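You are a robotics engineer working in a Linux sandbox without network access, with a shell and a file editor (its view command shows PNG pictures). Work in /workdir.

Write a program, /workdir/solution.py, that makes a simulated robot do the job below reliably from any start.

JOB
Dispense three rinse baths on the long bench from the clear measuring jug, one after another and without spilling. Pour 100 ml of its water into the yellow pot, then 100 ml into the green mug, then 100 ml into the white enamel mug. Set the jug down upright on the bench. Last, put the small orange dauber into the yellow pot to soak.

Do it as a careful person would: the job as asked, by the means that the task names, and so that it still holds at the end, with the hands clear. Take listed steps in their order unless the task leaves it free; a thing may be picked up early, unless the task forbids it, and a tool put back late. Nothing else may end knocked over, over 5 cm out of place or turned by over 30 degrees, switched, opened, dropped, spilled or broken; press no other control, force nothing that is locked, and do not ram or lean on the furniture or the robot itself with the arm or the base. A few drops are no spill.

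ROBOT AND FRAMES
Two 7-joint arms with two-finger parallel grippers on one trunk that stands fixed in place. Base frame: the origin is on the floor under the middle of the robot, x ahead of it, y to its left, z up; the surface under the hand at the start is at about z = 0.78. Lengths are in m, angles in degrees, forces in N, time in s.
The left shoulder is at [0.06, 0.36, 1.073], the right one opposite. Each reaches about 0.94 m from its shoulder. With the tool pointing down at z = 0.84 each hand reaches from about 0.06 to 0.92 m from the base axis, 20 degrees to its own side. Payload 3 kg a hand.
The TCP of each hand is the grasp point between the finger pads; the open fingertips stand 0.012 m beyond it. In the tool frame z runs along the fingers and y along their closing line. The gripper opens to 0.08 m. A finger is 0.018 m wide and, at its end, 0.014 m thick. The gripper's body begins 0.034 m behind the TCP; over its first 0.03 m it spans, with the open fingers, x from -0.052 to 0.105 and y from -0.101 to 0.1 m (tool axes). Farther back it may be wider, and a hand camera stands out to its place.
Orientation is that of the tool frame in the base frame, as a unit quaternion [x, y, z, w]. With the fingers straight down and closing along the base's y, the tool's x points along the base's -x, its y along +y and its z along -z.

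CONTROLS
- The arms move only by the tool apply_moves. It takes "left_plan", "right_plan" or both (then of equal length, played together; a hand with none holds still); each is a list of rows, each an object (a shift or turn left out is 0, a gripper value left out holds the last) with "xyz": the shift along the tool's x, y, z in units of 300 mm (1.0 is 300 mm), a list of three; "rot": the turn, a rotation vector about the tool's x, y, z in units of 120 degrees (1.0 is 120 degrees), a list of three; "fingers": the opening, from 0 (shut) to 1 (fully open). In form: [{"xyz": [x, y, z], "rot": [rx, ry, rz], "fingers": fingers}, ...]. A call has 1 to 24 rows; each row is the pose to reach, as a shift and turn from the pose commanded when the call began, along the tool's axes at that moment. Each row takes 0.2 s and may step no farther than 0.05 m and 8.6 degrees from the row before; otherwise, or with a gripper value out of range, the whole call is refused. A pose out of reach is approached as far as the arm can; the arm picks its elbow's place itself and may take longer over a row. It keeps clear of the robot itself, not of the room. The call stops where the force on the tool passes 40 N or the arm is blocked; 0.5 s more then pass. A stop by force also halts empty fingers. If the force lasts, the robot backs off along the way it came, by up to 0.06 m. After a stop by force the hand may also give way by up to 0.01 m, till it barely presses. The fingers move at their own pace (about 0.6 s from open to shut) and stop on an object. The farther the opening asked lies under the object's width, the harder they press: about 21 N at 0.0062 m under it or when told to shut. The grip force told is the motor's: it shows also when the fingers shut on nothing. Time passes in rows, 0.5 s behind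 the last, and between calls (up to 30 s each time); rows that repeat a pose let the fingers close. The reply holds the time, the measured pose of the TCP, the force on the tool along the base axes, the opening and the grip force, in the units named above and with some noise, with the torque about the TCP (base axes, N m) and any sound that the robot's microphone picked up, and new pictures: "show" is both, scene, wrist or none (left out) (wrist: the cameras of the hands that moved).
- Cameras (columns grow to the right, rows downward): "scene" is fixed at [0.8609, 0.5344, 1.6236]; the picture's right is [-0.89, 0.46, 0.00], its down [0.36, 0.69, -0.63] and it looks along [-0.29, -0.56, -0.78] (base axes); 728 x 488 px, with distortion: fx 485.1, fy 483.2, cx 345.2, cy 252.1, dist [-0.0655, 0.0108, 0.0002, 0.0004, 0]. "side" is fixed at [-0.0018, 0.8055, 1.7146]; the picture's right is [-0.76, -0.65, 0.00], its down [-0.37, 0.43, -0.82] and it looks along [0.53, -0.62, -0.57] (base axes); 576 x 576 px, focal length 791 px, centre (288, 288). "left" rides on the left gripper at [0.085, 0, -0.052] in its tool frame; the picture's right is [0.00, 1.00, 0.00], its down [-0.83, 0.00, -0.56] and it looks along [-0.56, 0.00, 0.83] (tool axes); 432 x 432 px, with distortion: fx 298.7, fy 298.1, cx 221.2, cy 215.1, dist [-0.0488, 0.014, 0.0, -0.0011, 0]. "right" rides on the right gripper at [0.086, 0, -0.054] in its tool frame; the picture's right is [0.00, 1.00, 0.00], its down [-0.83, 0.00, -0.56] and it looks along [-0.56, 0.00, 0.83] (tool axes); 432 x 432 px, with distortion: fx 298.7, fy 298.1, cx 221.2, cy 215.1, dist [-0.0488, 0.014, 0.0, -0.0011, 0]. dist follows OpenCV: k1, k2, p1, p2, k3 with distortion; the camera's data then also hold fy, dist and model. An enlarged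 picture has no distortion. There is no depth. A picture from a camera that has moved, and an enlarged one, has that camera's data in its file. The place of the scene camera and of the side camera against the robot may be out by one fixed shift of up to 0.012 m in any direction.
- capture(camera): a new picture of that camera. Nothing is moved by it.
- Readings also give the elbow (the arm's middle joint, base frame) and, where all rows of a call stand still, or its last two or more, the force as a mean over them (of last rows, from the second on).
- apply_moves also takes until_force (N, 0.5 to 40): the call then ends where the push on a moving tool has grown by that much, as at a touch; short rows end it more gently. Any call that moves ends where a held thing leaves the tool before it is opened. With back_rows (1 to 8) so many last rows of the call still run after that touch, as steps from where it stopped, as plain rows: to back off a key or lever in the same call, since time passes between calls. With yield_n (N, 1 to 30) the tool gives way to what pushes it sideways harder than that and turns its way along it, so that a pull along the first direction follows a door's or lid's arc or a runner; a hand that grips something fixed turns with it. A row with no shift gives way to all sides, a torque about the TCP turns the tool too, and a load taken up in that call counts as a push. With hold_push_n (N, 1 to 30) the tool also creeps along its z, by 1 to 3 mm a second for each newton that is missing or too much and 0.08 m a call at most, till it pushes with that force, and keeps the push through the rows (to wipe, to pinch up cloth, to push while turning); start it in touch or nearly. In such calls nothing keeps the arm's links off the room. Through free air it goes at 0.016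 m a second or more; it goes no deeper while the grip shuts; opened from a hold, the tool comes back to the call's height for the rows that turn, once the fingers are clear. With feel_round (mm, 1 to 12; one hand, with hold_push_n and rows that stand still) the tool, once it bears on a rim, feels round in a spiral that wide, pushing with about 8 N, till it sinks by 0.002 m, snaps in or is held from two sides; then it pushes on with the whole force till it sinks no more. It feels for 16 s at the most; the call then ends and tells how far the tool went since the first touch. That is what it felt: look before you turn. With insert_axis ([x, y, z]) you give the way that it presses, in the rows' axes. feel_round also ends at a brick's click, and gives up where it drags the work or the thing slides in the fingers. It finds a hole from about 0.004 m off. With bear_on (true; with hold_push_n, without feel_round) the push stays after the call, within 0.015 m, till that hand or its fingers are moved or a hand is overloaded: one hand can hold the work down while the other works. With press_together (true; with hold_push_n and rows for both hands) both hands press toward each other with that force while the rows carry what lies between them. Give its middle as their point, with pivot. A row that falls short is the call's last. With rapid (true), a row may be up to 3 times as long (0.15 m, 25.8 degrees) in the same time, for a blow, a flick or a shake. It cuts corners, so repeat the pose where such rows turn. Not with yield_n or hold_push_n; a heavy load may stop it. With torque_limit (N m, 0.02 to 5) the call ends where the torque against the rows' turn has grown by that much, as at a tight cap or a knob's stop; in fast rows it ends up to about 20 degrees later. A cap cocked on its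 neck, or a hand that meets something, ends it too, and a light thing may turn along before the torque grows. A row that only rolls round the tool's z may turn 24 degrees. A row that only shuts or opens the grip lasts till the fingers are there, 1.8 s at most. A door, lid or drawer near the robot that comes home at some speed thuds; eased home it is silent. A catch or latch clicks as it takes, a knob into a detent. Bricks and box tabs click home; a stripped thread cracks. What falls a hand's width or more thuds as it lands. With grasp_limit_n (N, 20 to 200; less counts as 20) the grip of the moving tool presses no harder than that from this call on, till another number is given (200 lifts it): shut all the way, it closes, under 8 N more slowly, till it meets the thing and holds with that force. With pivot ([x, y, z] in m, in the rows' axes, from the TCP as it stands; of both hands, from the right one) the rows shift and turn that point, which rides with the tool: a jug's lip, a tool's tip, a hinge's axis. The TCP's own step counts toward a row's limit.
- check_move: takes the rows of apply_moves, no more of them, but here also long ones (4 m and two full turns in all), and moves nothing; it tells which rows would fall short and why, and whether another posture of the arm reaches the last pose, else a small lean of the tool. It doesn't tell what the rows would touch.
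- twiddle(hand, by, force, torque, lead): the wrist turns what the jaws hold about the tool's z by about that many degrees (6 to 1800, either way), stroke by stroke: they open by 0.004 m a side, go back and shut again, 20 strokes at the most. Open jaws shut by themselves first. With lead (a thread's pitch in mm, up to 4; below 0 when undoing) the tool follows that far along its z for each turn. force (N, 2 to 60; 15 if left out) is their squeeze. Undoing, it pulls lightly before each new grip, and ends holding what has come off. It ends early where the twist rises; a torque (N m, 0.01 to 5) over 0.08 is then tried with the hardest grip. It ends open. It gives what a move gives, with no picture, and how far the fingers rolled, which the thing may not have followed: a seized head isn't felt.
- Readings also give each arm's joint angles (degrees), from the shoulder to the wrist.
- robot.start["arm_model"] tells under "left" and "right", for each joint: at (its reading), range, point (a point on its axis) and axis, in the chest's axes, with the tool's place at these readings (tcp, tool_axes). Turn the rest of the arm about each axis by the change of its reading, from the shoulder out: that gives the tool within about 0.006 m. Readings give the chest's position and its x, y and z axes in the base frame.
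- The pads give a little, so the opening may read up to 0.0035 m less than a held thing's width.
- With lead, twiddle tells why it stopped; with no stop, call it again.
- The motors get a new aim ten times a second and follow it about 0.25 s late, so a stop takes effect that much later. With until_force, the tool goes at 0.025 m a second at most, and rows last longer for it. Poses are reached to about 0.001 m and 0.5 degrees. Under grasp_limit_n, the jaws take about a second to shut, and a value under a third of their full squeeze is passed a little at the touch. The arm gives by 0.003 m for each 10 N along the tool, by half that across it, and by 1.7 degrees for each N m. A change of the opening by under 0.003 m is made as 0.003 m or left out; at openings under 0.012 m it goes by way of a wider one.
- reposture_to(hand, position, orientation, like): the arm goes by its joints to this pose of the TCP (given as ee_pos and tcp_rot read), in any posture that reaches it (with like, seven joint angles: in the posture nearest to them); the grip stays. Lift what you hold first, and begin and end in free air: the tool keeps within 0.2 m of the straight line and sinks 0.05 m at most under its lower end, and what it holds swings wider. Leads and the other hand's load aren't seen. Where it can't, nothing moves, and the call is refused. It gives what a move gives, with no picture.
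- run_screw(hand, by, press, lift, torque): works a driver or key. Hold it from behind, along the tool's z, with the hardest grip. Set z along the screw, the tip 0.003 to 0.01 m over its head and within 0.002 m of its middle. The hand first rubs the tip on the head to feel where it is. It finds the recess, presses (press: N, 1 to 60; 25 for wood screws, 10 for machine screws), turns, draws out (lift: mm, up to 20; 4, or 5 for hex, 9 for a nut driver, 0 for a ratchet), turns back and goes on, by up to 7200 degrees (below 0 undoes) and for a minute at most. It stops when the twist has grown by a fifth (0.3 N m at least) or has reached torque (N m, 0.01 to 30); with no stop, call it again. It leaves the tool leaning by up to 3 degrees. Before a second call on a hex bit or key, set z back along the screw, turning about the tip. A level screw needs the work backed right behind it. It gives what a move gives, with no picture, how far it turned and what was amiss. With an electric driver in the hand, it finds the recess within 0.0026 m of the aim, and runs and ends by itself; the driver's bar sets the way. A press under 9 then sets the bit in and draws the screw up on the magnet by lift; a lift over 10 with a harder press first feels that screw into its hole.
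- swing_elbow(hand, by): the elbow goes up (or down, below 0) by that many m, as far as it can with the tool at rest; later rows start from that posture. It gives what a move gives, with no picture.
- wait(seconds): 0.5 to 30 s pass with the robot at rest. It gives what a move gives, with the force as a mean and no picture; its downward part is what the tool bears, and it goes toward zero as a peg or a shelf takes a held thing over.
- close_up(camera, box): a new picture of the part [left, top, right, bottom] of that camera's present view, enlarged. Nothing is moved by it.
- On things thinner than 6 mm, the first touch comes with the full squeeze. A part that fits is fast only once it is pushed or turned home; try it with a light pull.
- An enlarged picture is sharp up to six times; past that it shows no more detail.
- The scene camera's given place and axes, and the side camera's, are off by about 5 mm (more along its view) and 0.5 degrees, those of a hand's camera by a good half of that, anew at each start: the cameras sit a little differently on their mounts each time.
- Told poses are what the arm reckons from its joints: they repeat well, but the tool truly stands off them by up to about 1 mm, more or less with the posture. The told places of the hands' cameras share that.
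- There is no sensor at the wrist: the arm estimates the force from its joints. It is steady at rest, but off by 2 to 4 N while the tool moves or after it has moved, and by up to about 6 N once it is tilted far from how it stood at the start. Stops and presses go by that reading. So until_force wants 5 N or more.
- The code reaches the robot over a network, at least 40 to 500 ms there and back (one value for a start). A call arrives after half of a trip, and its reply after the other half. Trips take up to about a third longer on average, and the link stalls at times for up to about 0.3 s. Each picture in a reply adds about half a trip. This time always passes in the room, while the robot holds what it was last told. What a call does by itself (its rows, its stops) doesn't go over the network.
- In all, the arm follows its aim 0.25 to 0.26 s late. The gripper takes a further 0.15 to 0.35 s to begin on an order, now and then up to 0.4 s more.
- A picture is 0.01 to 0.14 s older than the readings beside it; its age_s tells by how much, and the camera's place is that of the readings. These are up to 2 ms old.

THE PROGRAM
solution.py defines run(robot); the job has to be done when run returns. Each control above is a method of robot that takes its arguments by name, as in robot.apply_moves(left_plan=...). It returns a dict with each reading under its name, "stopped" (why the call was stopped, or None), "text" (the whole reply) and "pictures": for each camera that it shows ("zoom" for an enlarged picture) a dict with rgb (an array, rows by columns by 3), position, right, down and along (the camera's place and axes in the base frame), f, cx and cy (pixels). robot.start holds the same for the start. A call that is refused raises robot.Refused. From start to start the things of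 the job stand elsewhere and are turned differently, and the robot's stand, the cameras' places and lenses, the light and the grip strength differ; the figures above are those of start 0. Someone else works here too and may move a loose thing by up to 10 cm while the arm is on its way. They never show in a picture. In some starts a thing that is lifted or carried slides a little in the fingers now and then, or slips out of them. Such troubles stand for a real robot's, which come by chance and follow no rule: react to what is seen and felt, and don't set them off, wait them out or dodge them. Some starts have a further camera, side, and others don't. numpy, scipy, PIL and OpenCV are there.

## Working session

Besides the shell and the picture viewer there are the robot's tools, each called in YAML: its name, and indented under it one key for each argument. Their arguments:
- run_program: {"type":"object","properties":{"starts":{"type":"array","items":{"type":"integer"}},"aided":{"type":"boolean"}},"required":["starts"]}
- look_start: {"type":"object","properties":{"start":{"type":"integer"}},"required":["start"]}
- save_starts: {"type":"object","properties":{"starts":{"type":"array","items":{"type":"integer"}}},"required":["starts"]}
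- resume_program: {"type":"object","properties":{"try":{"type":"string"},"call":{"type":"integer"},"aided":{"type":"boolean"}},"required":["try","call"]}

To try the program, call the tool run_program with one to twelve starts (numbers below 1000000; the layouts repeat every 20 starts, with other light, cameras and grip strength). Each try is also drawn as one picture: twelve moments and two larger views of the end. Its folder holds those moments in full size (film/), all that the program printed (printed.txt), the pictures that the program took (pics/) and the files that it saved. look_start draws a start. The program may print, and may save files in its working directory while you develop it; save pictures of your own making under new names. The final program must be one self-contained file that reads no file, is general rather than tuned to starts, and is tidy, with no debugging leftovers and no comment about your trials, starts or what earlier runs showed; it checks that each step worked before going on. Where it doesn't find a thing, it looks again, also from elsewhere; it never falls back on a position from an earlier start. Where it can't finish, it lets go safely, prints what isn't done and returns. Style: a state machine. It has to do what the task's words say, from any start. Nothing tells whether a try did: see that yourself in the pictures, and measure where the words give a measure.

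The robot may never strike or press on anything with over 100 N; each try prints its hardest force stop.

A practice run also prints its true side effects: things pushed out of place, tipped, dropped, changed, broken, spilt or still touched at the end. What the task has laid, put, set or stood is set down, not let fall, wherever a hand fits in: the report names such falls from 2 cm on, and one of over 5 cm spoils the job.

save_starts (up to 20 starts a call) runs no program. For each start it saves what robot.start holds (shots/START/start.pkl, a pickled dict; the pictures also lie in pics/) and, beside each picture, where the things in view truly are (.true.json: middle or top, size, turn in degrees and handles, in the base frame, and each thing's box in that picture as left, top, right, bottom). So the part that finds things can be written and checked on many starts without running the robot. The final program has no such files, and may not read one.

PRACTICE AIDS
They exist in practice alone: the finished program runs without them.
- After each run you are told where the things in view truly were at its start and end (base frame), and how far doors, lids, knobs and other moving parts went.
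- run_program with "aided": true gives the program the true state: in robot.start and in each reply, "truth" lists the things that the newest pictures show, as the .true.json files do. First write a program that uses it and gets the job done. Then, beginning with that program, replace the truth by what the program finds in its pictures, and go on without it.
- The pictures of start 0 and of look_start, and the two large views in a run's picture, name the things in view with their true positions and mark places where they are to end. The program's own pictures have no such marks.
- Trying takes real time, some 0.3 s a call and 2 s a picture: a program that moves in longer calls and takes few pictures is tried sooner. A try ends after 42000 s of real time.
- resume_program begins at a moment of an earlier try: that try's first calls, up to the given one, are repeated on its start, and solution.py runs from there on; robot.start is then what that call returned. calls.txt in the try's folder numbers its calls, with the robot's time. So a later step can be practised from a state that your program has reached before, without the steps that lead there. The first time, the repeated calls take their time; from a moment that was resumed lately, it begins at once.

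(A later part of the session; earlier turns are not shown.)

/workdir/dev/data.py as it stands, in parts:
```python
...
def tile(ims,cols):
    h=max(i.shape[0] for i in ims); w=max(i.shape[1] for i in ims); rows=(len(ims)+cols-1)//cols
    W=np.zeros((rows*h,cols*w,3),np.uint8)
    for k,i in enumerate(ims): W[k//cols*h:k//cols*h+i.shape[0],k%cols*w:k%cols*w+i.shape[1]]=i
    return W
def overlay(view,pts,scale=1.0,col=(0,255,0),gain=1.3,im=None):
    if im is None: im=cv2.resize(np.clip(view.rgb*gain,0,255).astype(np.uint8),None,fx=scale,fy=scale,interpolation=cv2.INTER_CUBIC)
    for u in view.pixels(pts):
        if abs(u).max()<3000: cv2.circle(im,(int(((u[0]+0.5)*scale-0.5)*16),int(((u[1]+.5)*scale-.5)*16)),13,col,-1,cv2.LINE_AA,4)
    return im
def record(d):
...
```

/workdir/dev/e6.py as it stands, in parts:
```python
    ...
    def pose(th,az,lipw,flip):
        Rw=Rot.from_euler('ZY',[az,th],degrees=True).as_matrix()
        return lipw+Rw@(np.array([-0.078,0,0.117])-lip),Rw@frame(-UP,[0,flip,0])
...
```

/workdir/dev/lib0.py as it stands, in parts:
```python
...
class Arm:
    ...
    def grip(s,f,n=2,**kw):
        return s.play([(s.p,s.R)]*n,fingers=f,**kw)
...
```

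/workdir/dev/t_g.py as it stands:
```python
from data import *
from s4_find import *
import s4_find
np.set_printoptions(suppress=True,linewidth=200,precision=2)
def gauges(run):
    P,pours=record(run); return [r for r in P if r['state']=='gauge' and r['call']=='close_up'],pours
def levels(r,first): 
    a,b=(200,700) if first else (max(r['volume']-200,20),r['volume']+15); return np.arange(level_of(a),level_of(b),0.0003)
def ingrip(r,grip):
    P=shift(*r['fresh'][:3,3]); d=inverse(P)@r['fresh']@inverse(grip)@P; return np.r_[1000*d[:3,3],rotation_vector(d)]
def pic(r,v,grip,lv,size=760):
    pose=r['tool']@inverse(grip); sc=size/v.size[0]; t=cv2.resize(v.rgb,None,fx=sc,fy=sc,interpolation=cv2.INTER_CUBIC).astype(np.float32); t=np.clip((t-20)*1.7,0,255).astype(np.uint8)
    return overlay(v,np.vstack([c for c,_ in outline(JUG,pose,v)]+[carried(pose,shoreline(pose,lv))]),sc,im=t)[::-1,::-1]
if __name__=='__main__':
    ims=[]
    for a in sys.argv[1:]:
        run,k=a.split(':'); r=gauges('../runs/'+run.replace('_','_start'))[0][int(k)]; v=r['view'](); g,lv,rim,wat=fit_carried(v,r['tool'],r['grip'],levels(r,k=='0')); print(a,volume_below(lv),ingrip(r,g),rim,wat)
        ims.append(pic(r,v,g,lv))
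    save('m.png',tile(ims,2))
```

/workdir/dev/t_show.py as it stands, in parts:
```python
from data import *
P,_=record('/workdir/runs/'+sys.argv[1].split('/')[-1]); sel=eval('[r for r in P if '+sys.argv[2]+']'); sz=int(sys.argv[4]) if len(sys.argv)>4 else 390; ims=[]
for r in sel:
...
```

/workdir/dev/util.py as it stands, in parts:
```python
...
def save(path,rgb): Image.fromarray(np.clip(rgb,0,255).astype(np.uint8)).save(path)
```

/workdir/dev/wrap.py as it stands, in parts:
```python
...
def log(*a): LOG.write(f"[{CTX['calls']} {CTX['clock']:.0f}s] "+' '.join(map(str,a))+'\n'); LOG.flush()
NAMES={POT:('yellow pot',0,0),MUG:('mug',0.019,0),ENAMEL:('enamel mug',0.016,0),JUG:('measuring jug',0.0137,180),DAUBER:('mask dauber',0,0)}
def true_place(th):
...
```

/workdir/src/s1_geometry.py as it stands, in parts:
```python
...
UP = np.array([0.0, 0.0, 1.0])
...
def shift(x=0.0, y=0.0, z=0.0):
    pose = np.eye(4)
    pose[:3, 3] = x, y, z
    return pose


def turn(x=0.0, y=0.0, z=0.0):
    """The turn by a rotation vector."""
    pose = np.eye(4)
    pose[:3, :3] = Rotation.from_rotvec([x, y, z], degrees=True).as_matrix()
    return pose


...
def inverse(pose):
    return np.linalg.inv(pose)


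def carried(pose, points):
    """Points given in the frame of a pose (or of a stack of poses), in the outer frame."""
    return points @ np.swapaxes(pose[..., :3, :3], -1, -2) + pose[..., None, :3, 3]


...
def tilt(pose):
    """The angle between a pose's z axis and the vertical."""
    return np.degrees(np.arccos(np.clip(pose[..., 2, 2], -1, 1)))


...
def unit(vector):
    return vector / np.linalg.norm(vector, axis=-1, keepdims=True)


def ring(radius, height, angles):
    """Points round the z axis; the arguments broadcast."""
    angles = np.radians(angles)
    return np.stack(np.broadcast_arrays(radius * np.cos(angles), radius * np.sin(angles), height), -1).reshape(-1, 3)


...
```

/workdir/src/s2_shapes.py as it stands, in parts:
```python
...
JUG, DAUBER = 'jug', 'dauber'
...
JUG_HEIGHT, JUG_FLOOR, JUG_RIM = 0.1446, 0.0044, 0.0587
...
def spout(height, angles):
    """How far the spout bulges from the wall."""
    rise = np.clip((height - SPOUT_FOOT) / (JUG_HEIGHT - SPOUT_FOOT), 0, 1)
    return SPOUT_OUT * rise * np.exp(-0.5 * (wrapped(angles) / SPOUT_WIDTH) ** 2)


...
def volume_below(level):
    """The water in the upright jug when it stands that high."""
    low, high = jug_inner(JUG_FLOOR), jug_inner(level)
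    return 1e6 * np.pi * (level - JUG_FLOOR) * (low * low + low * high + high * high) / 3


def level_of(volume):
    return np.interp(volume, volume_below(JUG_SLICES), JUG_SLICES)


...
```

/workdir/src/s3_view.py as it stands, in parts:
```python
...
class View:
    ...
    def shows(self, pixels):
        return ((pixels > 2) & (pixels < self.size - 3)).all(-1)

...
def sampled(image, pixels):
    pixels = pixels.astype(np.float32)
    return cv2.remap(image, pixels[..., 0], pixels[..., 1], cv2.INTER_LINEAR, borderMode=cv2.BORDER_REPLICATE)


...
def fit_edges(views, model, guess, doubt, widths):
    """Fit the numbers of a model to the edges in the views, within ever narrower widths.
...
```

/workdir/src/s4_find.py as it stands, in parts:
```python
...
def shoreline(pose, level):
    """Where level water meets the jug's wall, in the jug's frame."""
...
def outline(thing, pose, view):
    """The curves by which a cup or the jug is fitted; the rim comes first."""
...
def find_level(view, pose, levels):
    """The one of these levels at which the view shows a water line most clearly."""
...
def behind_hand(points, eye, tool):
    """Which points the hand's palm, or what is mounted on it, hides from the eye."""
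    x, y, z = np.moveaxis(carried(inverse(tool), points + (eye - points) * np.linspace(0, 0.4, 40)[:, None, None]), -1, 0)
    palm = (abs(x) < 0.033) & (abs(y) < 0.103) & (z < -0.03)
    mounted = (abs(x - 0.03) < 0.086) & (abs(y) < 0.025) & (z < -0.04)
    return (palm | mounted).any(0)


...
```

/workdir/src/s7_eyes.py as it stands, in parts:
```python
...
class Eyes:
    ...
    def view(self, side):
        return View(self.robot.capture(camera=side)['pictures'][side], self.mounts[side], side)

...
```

View /workdir/dev/m.png

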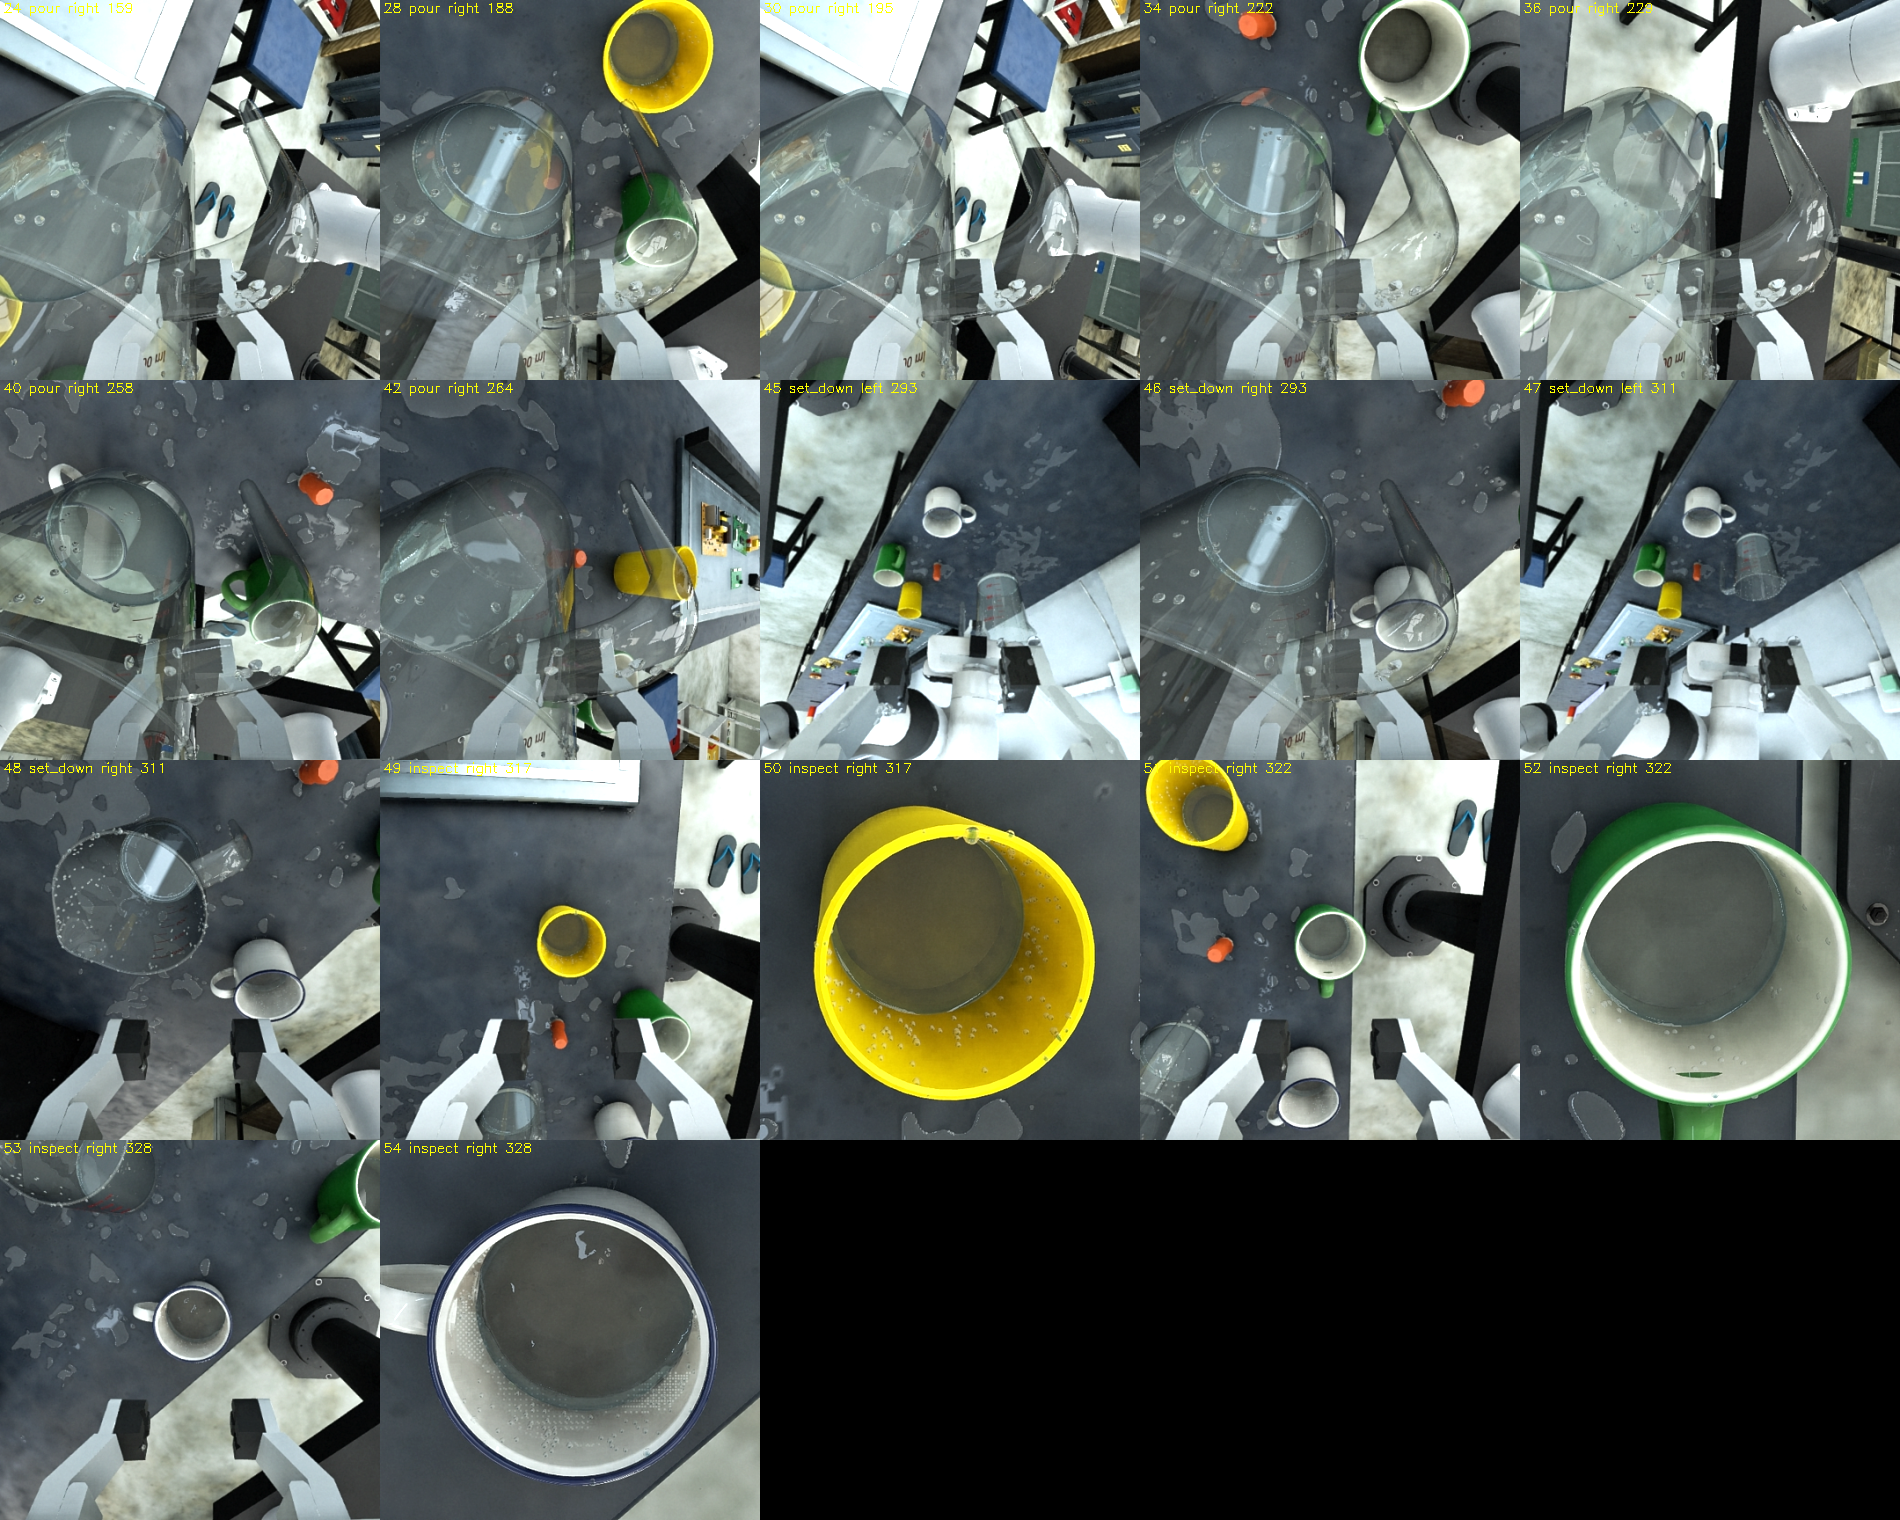

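```bash
cd /workdir/dev; head -3 ../runs/019_start6/trace.txt; for s in 1 3 5 15 17 42 44 49 50 52 58; do head -1 ../runs/019_start$s/trace.txt | awk '{printf "%s ",$NF}'; done; echo; cat > t_h.py <<'EOF'
from t_g import *
def own(run):
    P,_=record('/workdir/runs/'+run.replace('_','_start')); return [r for r in P if r['held']==JUG and r['cam']==r['side'] and r['call']=='capture']
if __name__=='__main__':
    ims=[]
    for a in sys.argv[1:]:
        run,k=a.split(':'); r=own(run)[int(k)]; v=r['view'](); pose=r['tool']@inverse(r['fresh']); rel=r['truth']['measuring jug'].get('rel')
        print(a,r['state'],rel,r['fresh'][:3,3],r['fresh'][:3,0])
        pts=np.vstack([c for c,_ in outline(JUG,pose,v)]+[carried(pose,shoreline(pose,level_of(r['volume'])))]*int(tilt(pose)<10)); pts=pts[(pts-v.eye)@v.pose[:3,2]>0.02]
        ims.append(overlay(v,pts,1.45,gain=1.2))
    save('m.png',tile(ims,3))
EOF
python3 t_h.py 019_42:1 019_44:1 019_50:0 019_50:1 019_49:0 019_15:2
```

```text
30 69.8 take_jug meas [ 5.6 39.1 44.4] tilt 0 o 0.0047 f 40.1
31 72.3 take_jug meas [ 6.1 38.9 61.2] tilt 1 o 0.0047 f 40.3
33 76.5 gauge meas [ 5.6 38.8 67.6] tilt 1 o 0.0043 f 40.4
38.5 26.2 31.5 31.2 24.6 42.0 27.1 28.7 38.1 43.7 26.5 
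019_42:1 pour [  5.41 -38.38  43.42] [-0.05  0.02  0.11] [-0.41 -0.91 -0.  ]
019_44:1 pour [ 5.8  38.26 45.76] [-0.05 -0.02  0.11] [-0.41  0.91 -0.  ]
019_50:0 pour [  3.97 -39.11  48.01] [-0.05  0.02  0.11] [-0.41 -0.91 -0.  ]
019_50:1 pour [  3.97 -39.11  48.01] [-0.05  0.02  0.11] [-0.41 -0.91 -0.  ]
019_49:0 set_down [11.62 59.31 45.83] [ 0.03 -0.05  0.11] [-0.87 -0.5  -0.  ]
019_15:2 set_down [  3.6  -39.93  58.54] [-0.05  0.02  0.11] [-0.41 -0.91 -0.  ]
```

View /workdir/dev/m.png

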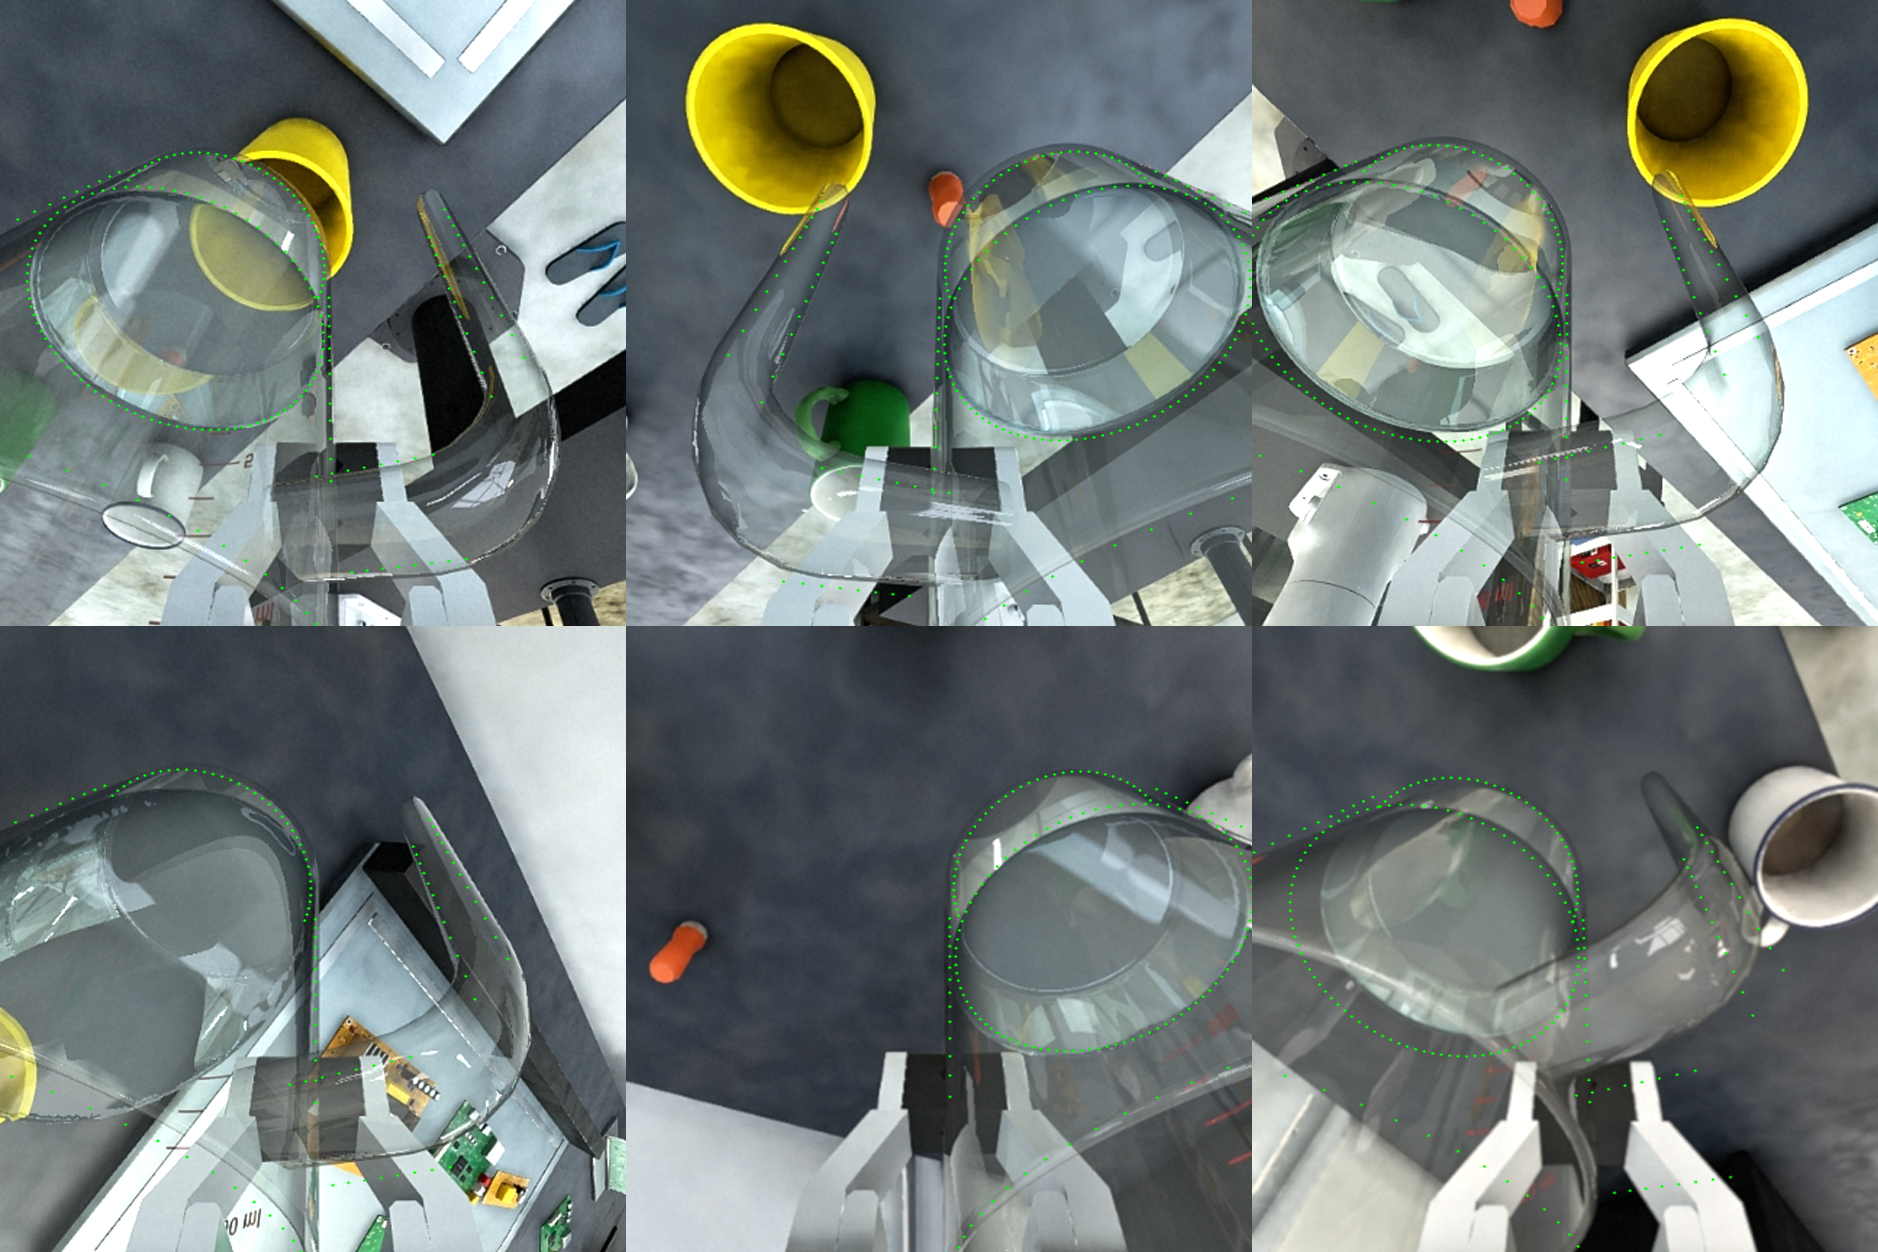

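```bash
cd /workdir/dev; grep -h "TRUTH-MOVED" ../runs/019_start{3,5,6,17,42,44,49,50,52,58}/log.txt | cut -c1-135; cat > t_h2.py <<'EOF'
from t_h import *
import time
def ev(view,curves,eps=0.05,s=1.0):
    pixels=view.pixels(curves); t=unit(np.gradient(pixels,axis=1)+1e-9)*s
    across,along=(((sampled(view.tone,pixels+st)-sampled(view.tone,pixels-st))**2).sum(2) for st in (t[...,::-1]*[-1,1],t))
    shown=view.shows(pixels)&((curves-view.eye)@view.pose[:3,2]>0.02)
    return (shown*(across-along)/(across+along+eps**2)).sum(1)/(shown.sum(1)+10)
SL=np.arange(-0.003,0.042,0.0005)
def slide_scores(v,tool,grip,eps=0.05):
    out=[]
    for tw in (-3,-1.5,0,1.5,3):
        poses=np.stack([tool@shift(z=s)@turn(y=tw)@inverse(grip) for s in SL]); a=np.arange(0,360,1.5)
        poses=np.stack([tool@turn(y=tw)@inverse(grip)@shift(z=-s) for s in SL])
        out.append([ev(v,carried(poses,ring(r+spout(JUG_HEIGHT,a),JUG_HEIGHT+dz,a)),eps) for r,dz in ((JUG_RIM,0.001),(JUG_RIM,-0.001))])
    return np.array(out)
if __name__=='__main__':
  for run in sys.argv[1:]:
    o=[]
    for r in own(run):
        if np.abs(r['fresh'][0,3]+0.051)>0.002: continue
        S=slide_scores(r['view'](),r['tool'],r['fresh']).sum(1); i,j=np.unravel_index(S.argmax(),S.shape); far=S[:,abs(SL-SL[j])>0.005].max()
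        e=1000*SL[j]-(r['truth']['measuring jug']['rel'][2]-44.4)
        o.append('%s%.0f:%+.0f(%.2f/%.2f)'%('t' if tilt(r['tool'])<160 else '',r['truth']['measuring jug']['rel'][2]-44.4,e,S.max(),far))
    print(run,' '.join(o))
EOF
python3 t_h2.py 019_{3,5,6,17,42,44,49,50,52,58}
```

```text
[48 87s] TRUTH-MOVED yellow pot [0.68, -0.04, 0.83] -2.0 -> [0.677, -0.041, 0.83] -2.0 tilt 0 tcp dist [[0.19, 0.18], [0.65, 0.65]]
[49 93s] TRUTH-MOVED yellow pot [0.677, -0.041, 0.83] -2.0 -> [0.674, -0.041, 0.83] -1.0 tilt 0 tcp dist [[0.18, 0.19], [0.65, 0.65]]
[141 254s] TRUTH-MOVED yellow pot [0.672, -0.042, 0.83] -1.0 -> [0.671, -0.039, 0.83] -2.0 tilt 0 tcp dist [[0.7, 0.7], [0.18, 0.18]]
[136 262s] TRUTH-MOVED mug [0.417, -0.024, 0.827] 64.0 -> [0.415, -0.026, 0.827] 63.0 tilt 0 tcp dist [[0.17, 0.17], [0.59, 0.59]]
[29 57s] TRUTH-MOVED measuring jug [0.83, -0.098, 0.852] -13.0 -> [0.827, -0.096, 0.853] -10.0 tilt 0 tcp dist [[0.8, 0.8], [0.08, 0.08
[195 375s] TRUTH-MOVED mask dauber [0.759, -0.219, 0.815] 78.0 -> [0.758, -0.222, 0.816] 45.0 tilt 106 tcp dist [[0.87, 1.14], [0.2, 1.
[196 380s] TRUTH-MOVED mask dauber [0.758, -0.222, 0.816] 45.0 -> [0.758, -0.218, 0.816] -42.0 tilt 94 tcp dist [[0.87, 0.87], [0.2, 0.
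[197 381s] TRUTH-MOVED mask dauber [0.758, -0.218, 0.816] -42.0 -> [0.76, -0.224, 0.816] -54.0 tilt 88 tcp dist [[0.87, 0.87], [0.23, 0
[199 381s] TRUTH-MOVED mask dauber [0.76, -0.224, 0.814] 151.0 -> [0.761, -0.223, 0.817] -139.0 tilt 87 tcp dist [[0.88, 1.14], [0.24, 
[200 381s] TRUTH-MOVED mask dauber [0.761, -0.223, 0.817] -139.0 -> [0.757, -0.221, 0.816] -49.0 tilt 89 tcp dist [[0.87, 1.14], [0.23,
[201 387s] TRUTH-MOVED mask dauber [0.757, -0.221, 0.816] -49.0 -> [0.76, -0.229, 0.816] -109.0 tilt 89 tcp dist [[0.87, 0.87], [0.23, 
019_3 3:+14(0.53/0.48) t7:-1(0.77/0.41) 7:+0(0.59/0.38) t7:-2(0.95/0.56) 7:-1(0.59/0.41) t7:-2(0.93/0.50) 7:-0(0.74/0.61) 0:+0(0.61/0.48) t0:-1(0.71/0.25) 8:-0(0.83/0.63) t8:-1(0.73/0.67) 8:-1(0.81/0.47) t8:+0(0.97/0.47) 8:-0(1.05/0.67) t8:-1(0.84/0.63) 11:+0(1.01/0.57)
019_5 0:+2(0.61/0.37) t0:+2(0.55/0.27) 7:+1(0.66/0.43) t7:-1(0.63/0.26) 7:-1(0.71/0.34) t7:-2(0.84/0.50) 7:+1(0.80/0.50) t7:+3(0.72/0.52) 10:+1(0.94/0.49) t10:-4(0.78/0.52) 10:-2(0.79/0.44)
019_6 27:-4(0.42/0.33) 0:+2(0.57/0.30) t0:+1(0.86/0.33) 0:+1(0.56/0.35) t0:+2(0.81/0.29) 0:+3(0.62/0.33) t0:+1(0.71/0.26) 0:+2(0.73/0.45) t0:-2(0.71/0.56) 0:+6(0.71/0.58)
019_17 16:-0(0.91/0.44) 4:+1(0.76/0.49) t4:+2(0.74/0.26) 7:-1(0.82/0.65) t7:+0(0.79/0.53) 7:+3(0.92/0.49) t7:+3(0.92/0.39) 7:+2(0.89/0.59) t11:-0(1.05/0.45) 11:-0(0.86/0.65) t11:-0(0.80/0.33) 11:-0(1.05/0.44)
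019_42 -1:+0(0.78/0.43) t-1:-1(0.93/0.21) -1:+0(0.64/0.25) t-1:-1(0.88/0.22) -1:-0(0.77/0.45) t-1:-1(0.83/0.37) -1:-0(0.49/0.33) t-1:-1(0.68/0.27) -1:-0(0.72/0.23)
019_44 1:+13(0.60/0.59) t1:+1(0.61/0.31) 1:+1(0.67/0.50) t1:-1(0.59/0.40) 1:+0(0.73/0.32) t1:-1(1.01/0.35) 1:-0(0.61/0.32) t1:-2(0.85/0.35) 1:-1(0.57/0.34)
019_49 0:+2(0.71/0.40) t0:-0(0.55/0.46) 0:-0(0.69/0.38) t0:-0(0.86/0.42) 0:-1(0.60/0.51) t0:-2(0.70/0.52) 0:+0(0.67/0.53) t0:-1(0.91/0.34) 0:-0(0.74/0.31)
019_50 4:-0(0.71/0.64) t4:-1(0.62/0.28) 6:-1(0.83/0.43) t6:+0(1.01/0.48) 6:+1(0.89/0.33) t6:-0(0.88/0.39) 11:-0(1.08/0.60)
019_52 -2:+3(0.67/0.47) t-2:+2(0.72/0.27) -2:+4(0.58/0.42) t-2:+1(0.67/0.34) -2:+4(0.59/0.45) t-2:+1(0.69/0.32) -2:+1(0.58/0.52) t-2:+1(0.65/0.42) -2:+1(0.77/0.56) t-2:+1(0.65/0.40) -2:+2(0.72/0.29)
019_58 9:+2(0.68/0.45) t9:-1(0.78/0.59) 9:-0(0.72/0.60) t13:-2(0.96/0.69) 13:+0(0.91/0.60) -0:+16(0.42/0.36) t-0:-0(0.67/0.34) 3:+2(0.66/0.61) t3:+1(0.80/0.67) 8:+0(0.95/0.48) t8:+0(0.95/0.68) 8:+1(0.65/0.50)
```

```bash
cd /workdir/dev; cat > t_g3.py <<'EOF'
from t_g import *
import time,re
def slipped(grip,n): return turn(z=-n[1])@shift(z=n[0])@grip@turn(x=n[2],y=n[3])
def fit3(view,tool,fresh,levels,rng=0.0003,slides=np.arange(0,0.037,0.006),spins=(0,)):
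    sight=unit((tool[:3,3]-view.eye)*[1,1,0]); aside=np.cross(UP,sight)
    shown=[~behind_hand(c,view.eye,tool) for c,_ in outline(JUG,tool@inverse(fresh),view)]
    placed=lambda n: shift(*(n[4]*aside+n[5]*sight))@tool@inverse(slipped(fresh,n))
    def dry(n,_): return [(c[k],r) for (c,r),k in zip(outline(JUG, placed(n), view),shown) if k.sum()>4]
    def wet(n,_): return dry(n, view) + [(carried(placed(n), shoreline(turn(*n[7]*sight)@placed(n), n[6])), False)]
    W=[1,1]+[0.3]*(len(dry(np.zeros(6),view))-2); fits=[]
    for s in slides:
      for sp in spins:
        fits.append(fit_edges([view],dry,[s,sp,0,0,0,0],[0.003,6,1,1.5,0.002,rng],[0.003,0.003,0.002,0.0015,0.001,0.0007]))
    fits.sort(key=lambda f:-f[1][0]@W); out=[]
    if levels is None: n,(s,)=fits[0]; return n,s
    for six,_ in fits[:3]:
        out.append(fit_edges([view],wet,[*six,find_level(view,placed(six),levels),0],[0.002,3,1,1,0.002,rng,0.002,1],[0.0015,0.001,0.0007,0.0005,0.0004,0.0004]))
    n,(s,)=max(out,key=lambda f:f[1][0]@(W+[1.5])); T=placed(n); 
    g=inverse(shift(*tool[:3,3])@turn(*n[7]*sight)@shift(*-tool[:3,3])@tool@inverse(slipped(fresh,n)))@tool
    return n,s,g
def truez(run,clock):
    best=None
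    for l in open('/workdir/runs/'+run.replace('_','_start')+'/trace.txt'):
        m=re.match(r'(\d+) ([\d.]+) (\w+) meas \[(.*)\] tilt',l)
        if m and float(m[2])<=clock+0.3: best=float(m[4].split()[2])
    return best-44.4
if __name__=='__main__':
  for run in sys.argv[2:]:
    G=gauges('../runs/'+run.replace('_','_start'))[0]; out=[]; t=time.time()
    for k,r in enumerate(G):
        n,s,g=fit3(r['view'](),r['tool'],r['fresh'],levels(r,k==0),float(sys.argv[1])); z=truez(run,r['clock'])
        out.append('%.0f s%.0f%+.0f y%.0f p%.1f %.0f/%.0f'%(volume_below(n[6]),z,1000*n[0]-z,n[1],ingrip(r,g)[4],100*s[0],100*s[-1]))
    print(run,'|'.join(out),'t%.1f'%((time.time()-t)/len(G)))
EOF
python3 t_g3.py 0.0001 018_{3,5,6,17} 019_{1,3,5,6,15,17,42,44,49,50,52,58}
```

```text
018_3 446 s0+1 y-1 p0.5 85/60|446 s7+0 y3 p0.8 92/57|445 s11-1 y9 p0.6 90/58|448 s-0-0 y0 p0.4 85/62|449 s7+1 y3 p-0.1 83/65 t0.4
018_5 423 s0-1 y-1 p0.3 81/66|423 s1-1 y-1 p0.3 81/65|422 s5-2 y1 p0.3 79/66|421 s8-2 y6 p0.6 76/65 t0.4
018_6 381 s6-1 y6 p0.8 82/49|383 s5-1 y6 p0.6 80/52|383 s6-1 y6 p0.7 80/51|381 s0-1 y4 p1.1 73/49|381 s3-2 y7 p1.1 72/50 t0.4
018_17 383 s11-0 y2 p0.7 83/62|383 s15-1 y6 p0.8 85/61|383 s0-0 y-1 p0.6 87/60|383 s0+0 y-1 p0.7 87/59|383 s0+0 y-1 p0.6 86/58 t0.4
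019_1 378 s36-2 y-6 p1.5 82/57|377 s36-2 y-7 p1.7 79/61|352 s48-34 y3 p0.4 9/28|211 s49-21 y2 p0.5 6/15|333 s48-45 y-0 p0.2 22/24 t0.4
019_3 446 s0+1 y-1 p0.4 86/59|363 s8-0 y6 p0.4 91/70|355 s8-0 y4 p0.3 88/62|351 s9-1 y7 p-0.1 86/68|353 s1-0 y1 p0.2 86/69|354 s8+1 y5 p-0.1 84/68|350 s9+0 y6 p-0.2 84/71|258 s10+1 y7 p-0.2 83/69|158 s11+0 y9 p-1.4 86/70 t0.4
019_5 421 s0+0 y0 p0.4 83/64|334 s0-0 y-0 p0.1 81/70|329 s6+0 y-2 p0.2 79/71|322 s6+0 y-2 p0.3 76/68|229 s9+2 y-8 p0.5 84/63|125 s11+1 y-9 p0.4 75/67 t0.4
019_6 361 s22-1 y5 p0.2 79/61|369 s2+2 y5 p0.4 74/61|274 s2+2 y6 p0.5 70/69|266 s2+2 y6 p0.3 69/68|163 s2+2 y5 p0.2 69/63|63 s2+2 y6 p0.5 70/67 t0.4
019_15 427 s4-1 y0 p0.1 79/52|358 s15-2 y10 p-1.5 81/61|359 s0-0 y1 p-0.3 85/58|326 s0-1 y0 p0.1 78/59|221 s-0-0 y1 p-0.1 86/60|221 s-3+0 y-2 p0.9 88/61|223 s-2+1 y-6 p0.5 83/61|220 s-3+0 y-8 p1.9 77/64|221 s-3+1 y-9 p2.0 85/61|222 s-3+0 y-9 p1.8 87/60|110 s-3+0 y-9 p1.9 90/61 t0.4
019_17 384 s16-0 y-0 p0.6 84/68|382 s0-3 y-1 p0.6 89/62|302 s6-3 y1 p0.5 84/62|292 s10-1 y7 p0.9 88/63|288 s10-1 y8 p0.4 84/63|186 s10-2 y8 p0.4 79/65|86 s10-2 y8 p0.3 84/60 t0.3
019_42 399 s-1+2 y-1 p0.7 78/66|311 s-1+2 y1 p0.5 70/67|301 s-0+2 y1 p0.3 71/67|198 s-1+3 y4 p0.2 53/68|97 s-1+2 y4 p0.4 57/72 t0.4
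019_44 399 s1+0 y2 p0.5 50/61|396 s2-1 y-1 p0.3 79/55|307 s1+0 y2 p0.3 49/63|306 s1-1 y-1 p0.3 70/67|304 s1-0 y1 p0.3 47/65|303 s1-0 y-1 p0.2 80/68|201 s2-1 y2 p0.2 48/72|201 s1-0 y-1 p0.3 76/69|100 s1-0 y1 p0.2 51/73|99 s2-1 y-1 p0.2 77/68 t0.3
019_49 423 s-0-0 y-2 p0.5 79/59|337 s-0-0 y-2 p0.3 77/72|328 s-0-0 y-2 p0.3 74/73|231 s0-1 y-2 p0.2 76/68|127 s-0-0 y-2 p0.1 72/70 t0.4
019_50 451 s1+1 y2 p0.6 48/56|311 s1+2 y0 p0.0 81/36|348 s6+0 y4 p1.1 49/55|349 s5+2 y3 p0.3 73/69|250 s6+0 y3 p0.6 47/70|247 s8+0 y6 p0.3 82/70|155 s12-0 y10 p-0.6 56/57|154 s12+1 y10 p-1.2 86/75 t0.4
019_52 453 s-1-1 y-2 p-0.0 81/61|366 s-1-1 y-3 p0.2 79/66|360 s-1-1 y-3 p0.2 79/65|353 s-1-1 y-3 p0.3 83/64|256 s-1-1 y-3 p-0.1 88/62|149 s-1-1 y-3 p0.2 83/71 t0.4
019_58 412 s9+2 y6 p1.2 66/46|338 s9+2 y4 p0.9 60/55|339 s9+2 y3 p0.6 79/74|315 s14+0 y11 p0.4 64/62|317 s0+2 y3 p0.6 60/61|228 s4+1 y1 p-0.7 70/65|206 s8+1 y5 p0.1 65/67|101 s10+0 y11 p0.1 61/63|97 s10-0 y10 p-0.3 80/74 t0.4
```

```bash
cd /workdir; for s in 3 17 42 44 49 50 52 58; do echo -n "$s: "; grep -h "gauge [0-9]" runs/019_start$s/log.txt | awk '{printf "%s ",$4}'; grep -h "gauge [0-9]" runs/019_start$s/log.txt | tail -1 | grep -o "leads.*"; done; grep -h "TRUTH-MOVED\|!!\|== fetch" runs/019_start{42,58}/log.txt | cut -c1-150;  grep "look" runs/019_start42/log.txt | head -3
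```

```text
3: 445.3 361.4 357.0 355.4 355.4 352.7 348.0 254.7 155.4 leads [ 0.   -0.88 -1.94 -2.17 -1.85 -1.23 -1.29 -1.08]
17: 384.0 384.0 304.0 292.5 288.8 186.8 86.6 leads [ 0.   -1.14 -1.58 -1.54 -0.74 -0.82]
42: 393.5 306.2 295.3 192.9 91.0 leads [ 0.   -0.71 -0.67 -0.31 -0.25]
44: 395.5 306.0 302.3 200.4 99.2 leads [ 0.   -0.59 -1.3  -0.31 -0.29]
49: 425.4 341.3 331.4 233.8 129.5 leads [ 0.   -0.88 -1.2  -0.81 -0.35]
50: 444.4 346.2 248.1 154.6 leads [ 0.   -0.1  -0.19 -0.63]
52: 455.1 369.3 364.1 357.5 260.2 155.7 leads [ 0.   -0.77 -1.57 -0.91 -0.78 -0.32]
58: 409.6 337.8 314.7 314.7 227.1 206.3 100.4 leads [ 0.   -1.59 -1.47 -2.   -0.52 -0.88]
[18 38s] == fetch_jug
[29 57s] TRUTH-MOVED measuring jug [0.83, -0.098, 0.852] -13.0 -> [0.827, -0.096, 0.853] -10.0 tilt 0 tcp dist [[0.8, 0.8], [0.08, 0.08]]
[32 65s] !! Stopped stopped in row 5 (left hand): the held thing left the tool; the commanded pose is now the measured one
[246 433s] !! Stopped the hand met something on its way down to the dauber
[23 46s] look r z 1.044 o 0.0377 yel:3 gre:1 ena:3 jug:1 dau:2
[27 50s] look r z 0.954 o 0.0377 yel:3 gre:1 ena:3 jug:1 dau:2
[38 72s] look r z 1.024 o 0.0031 yel:3 gre:2 ena:3 dau:3
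```

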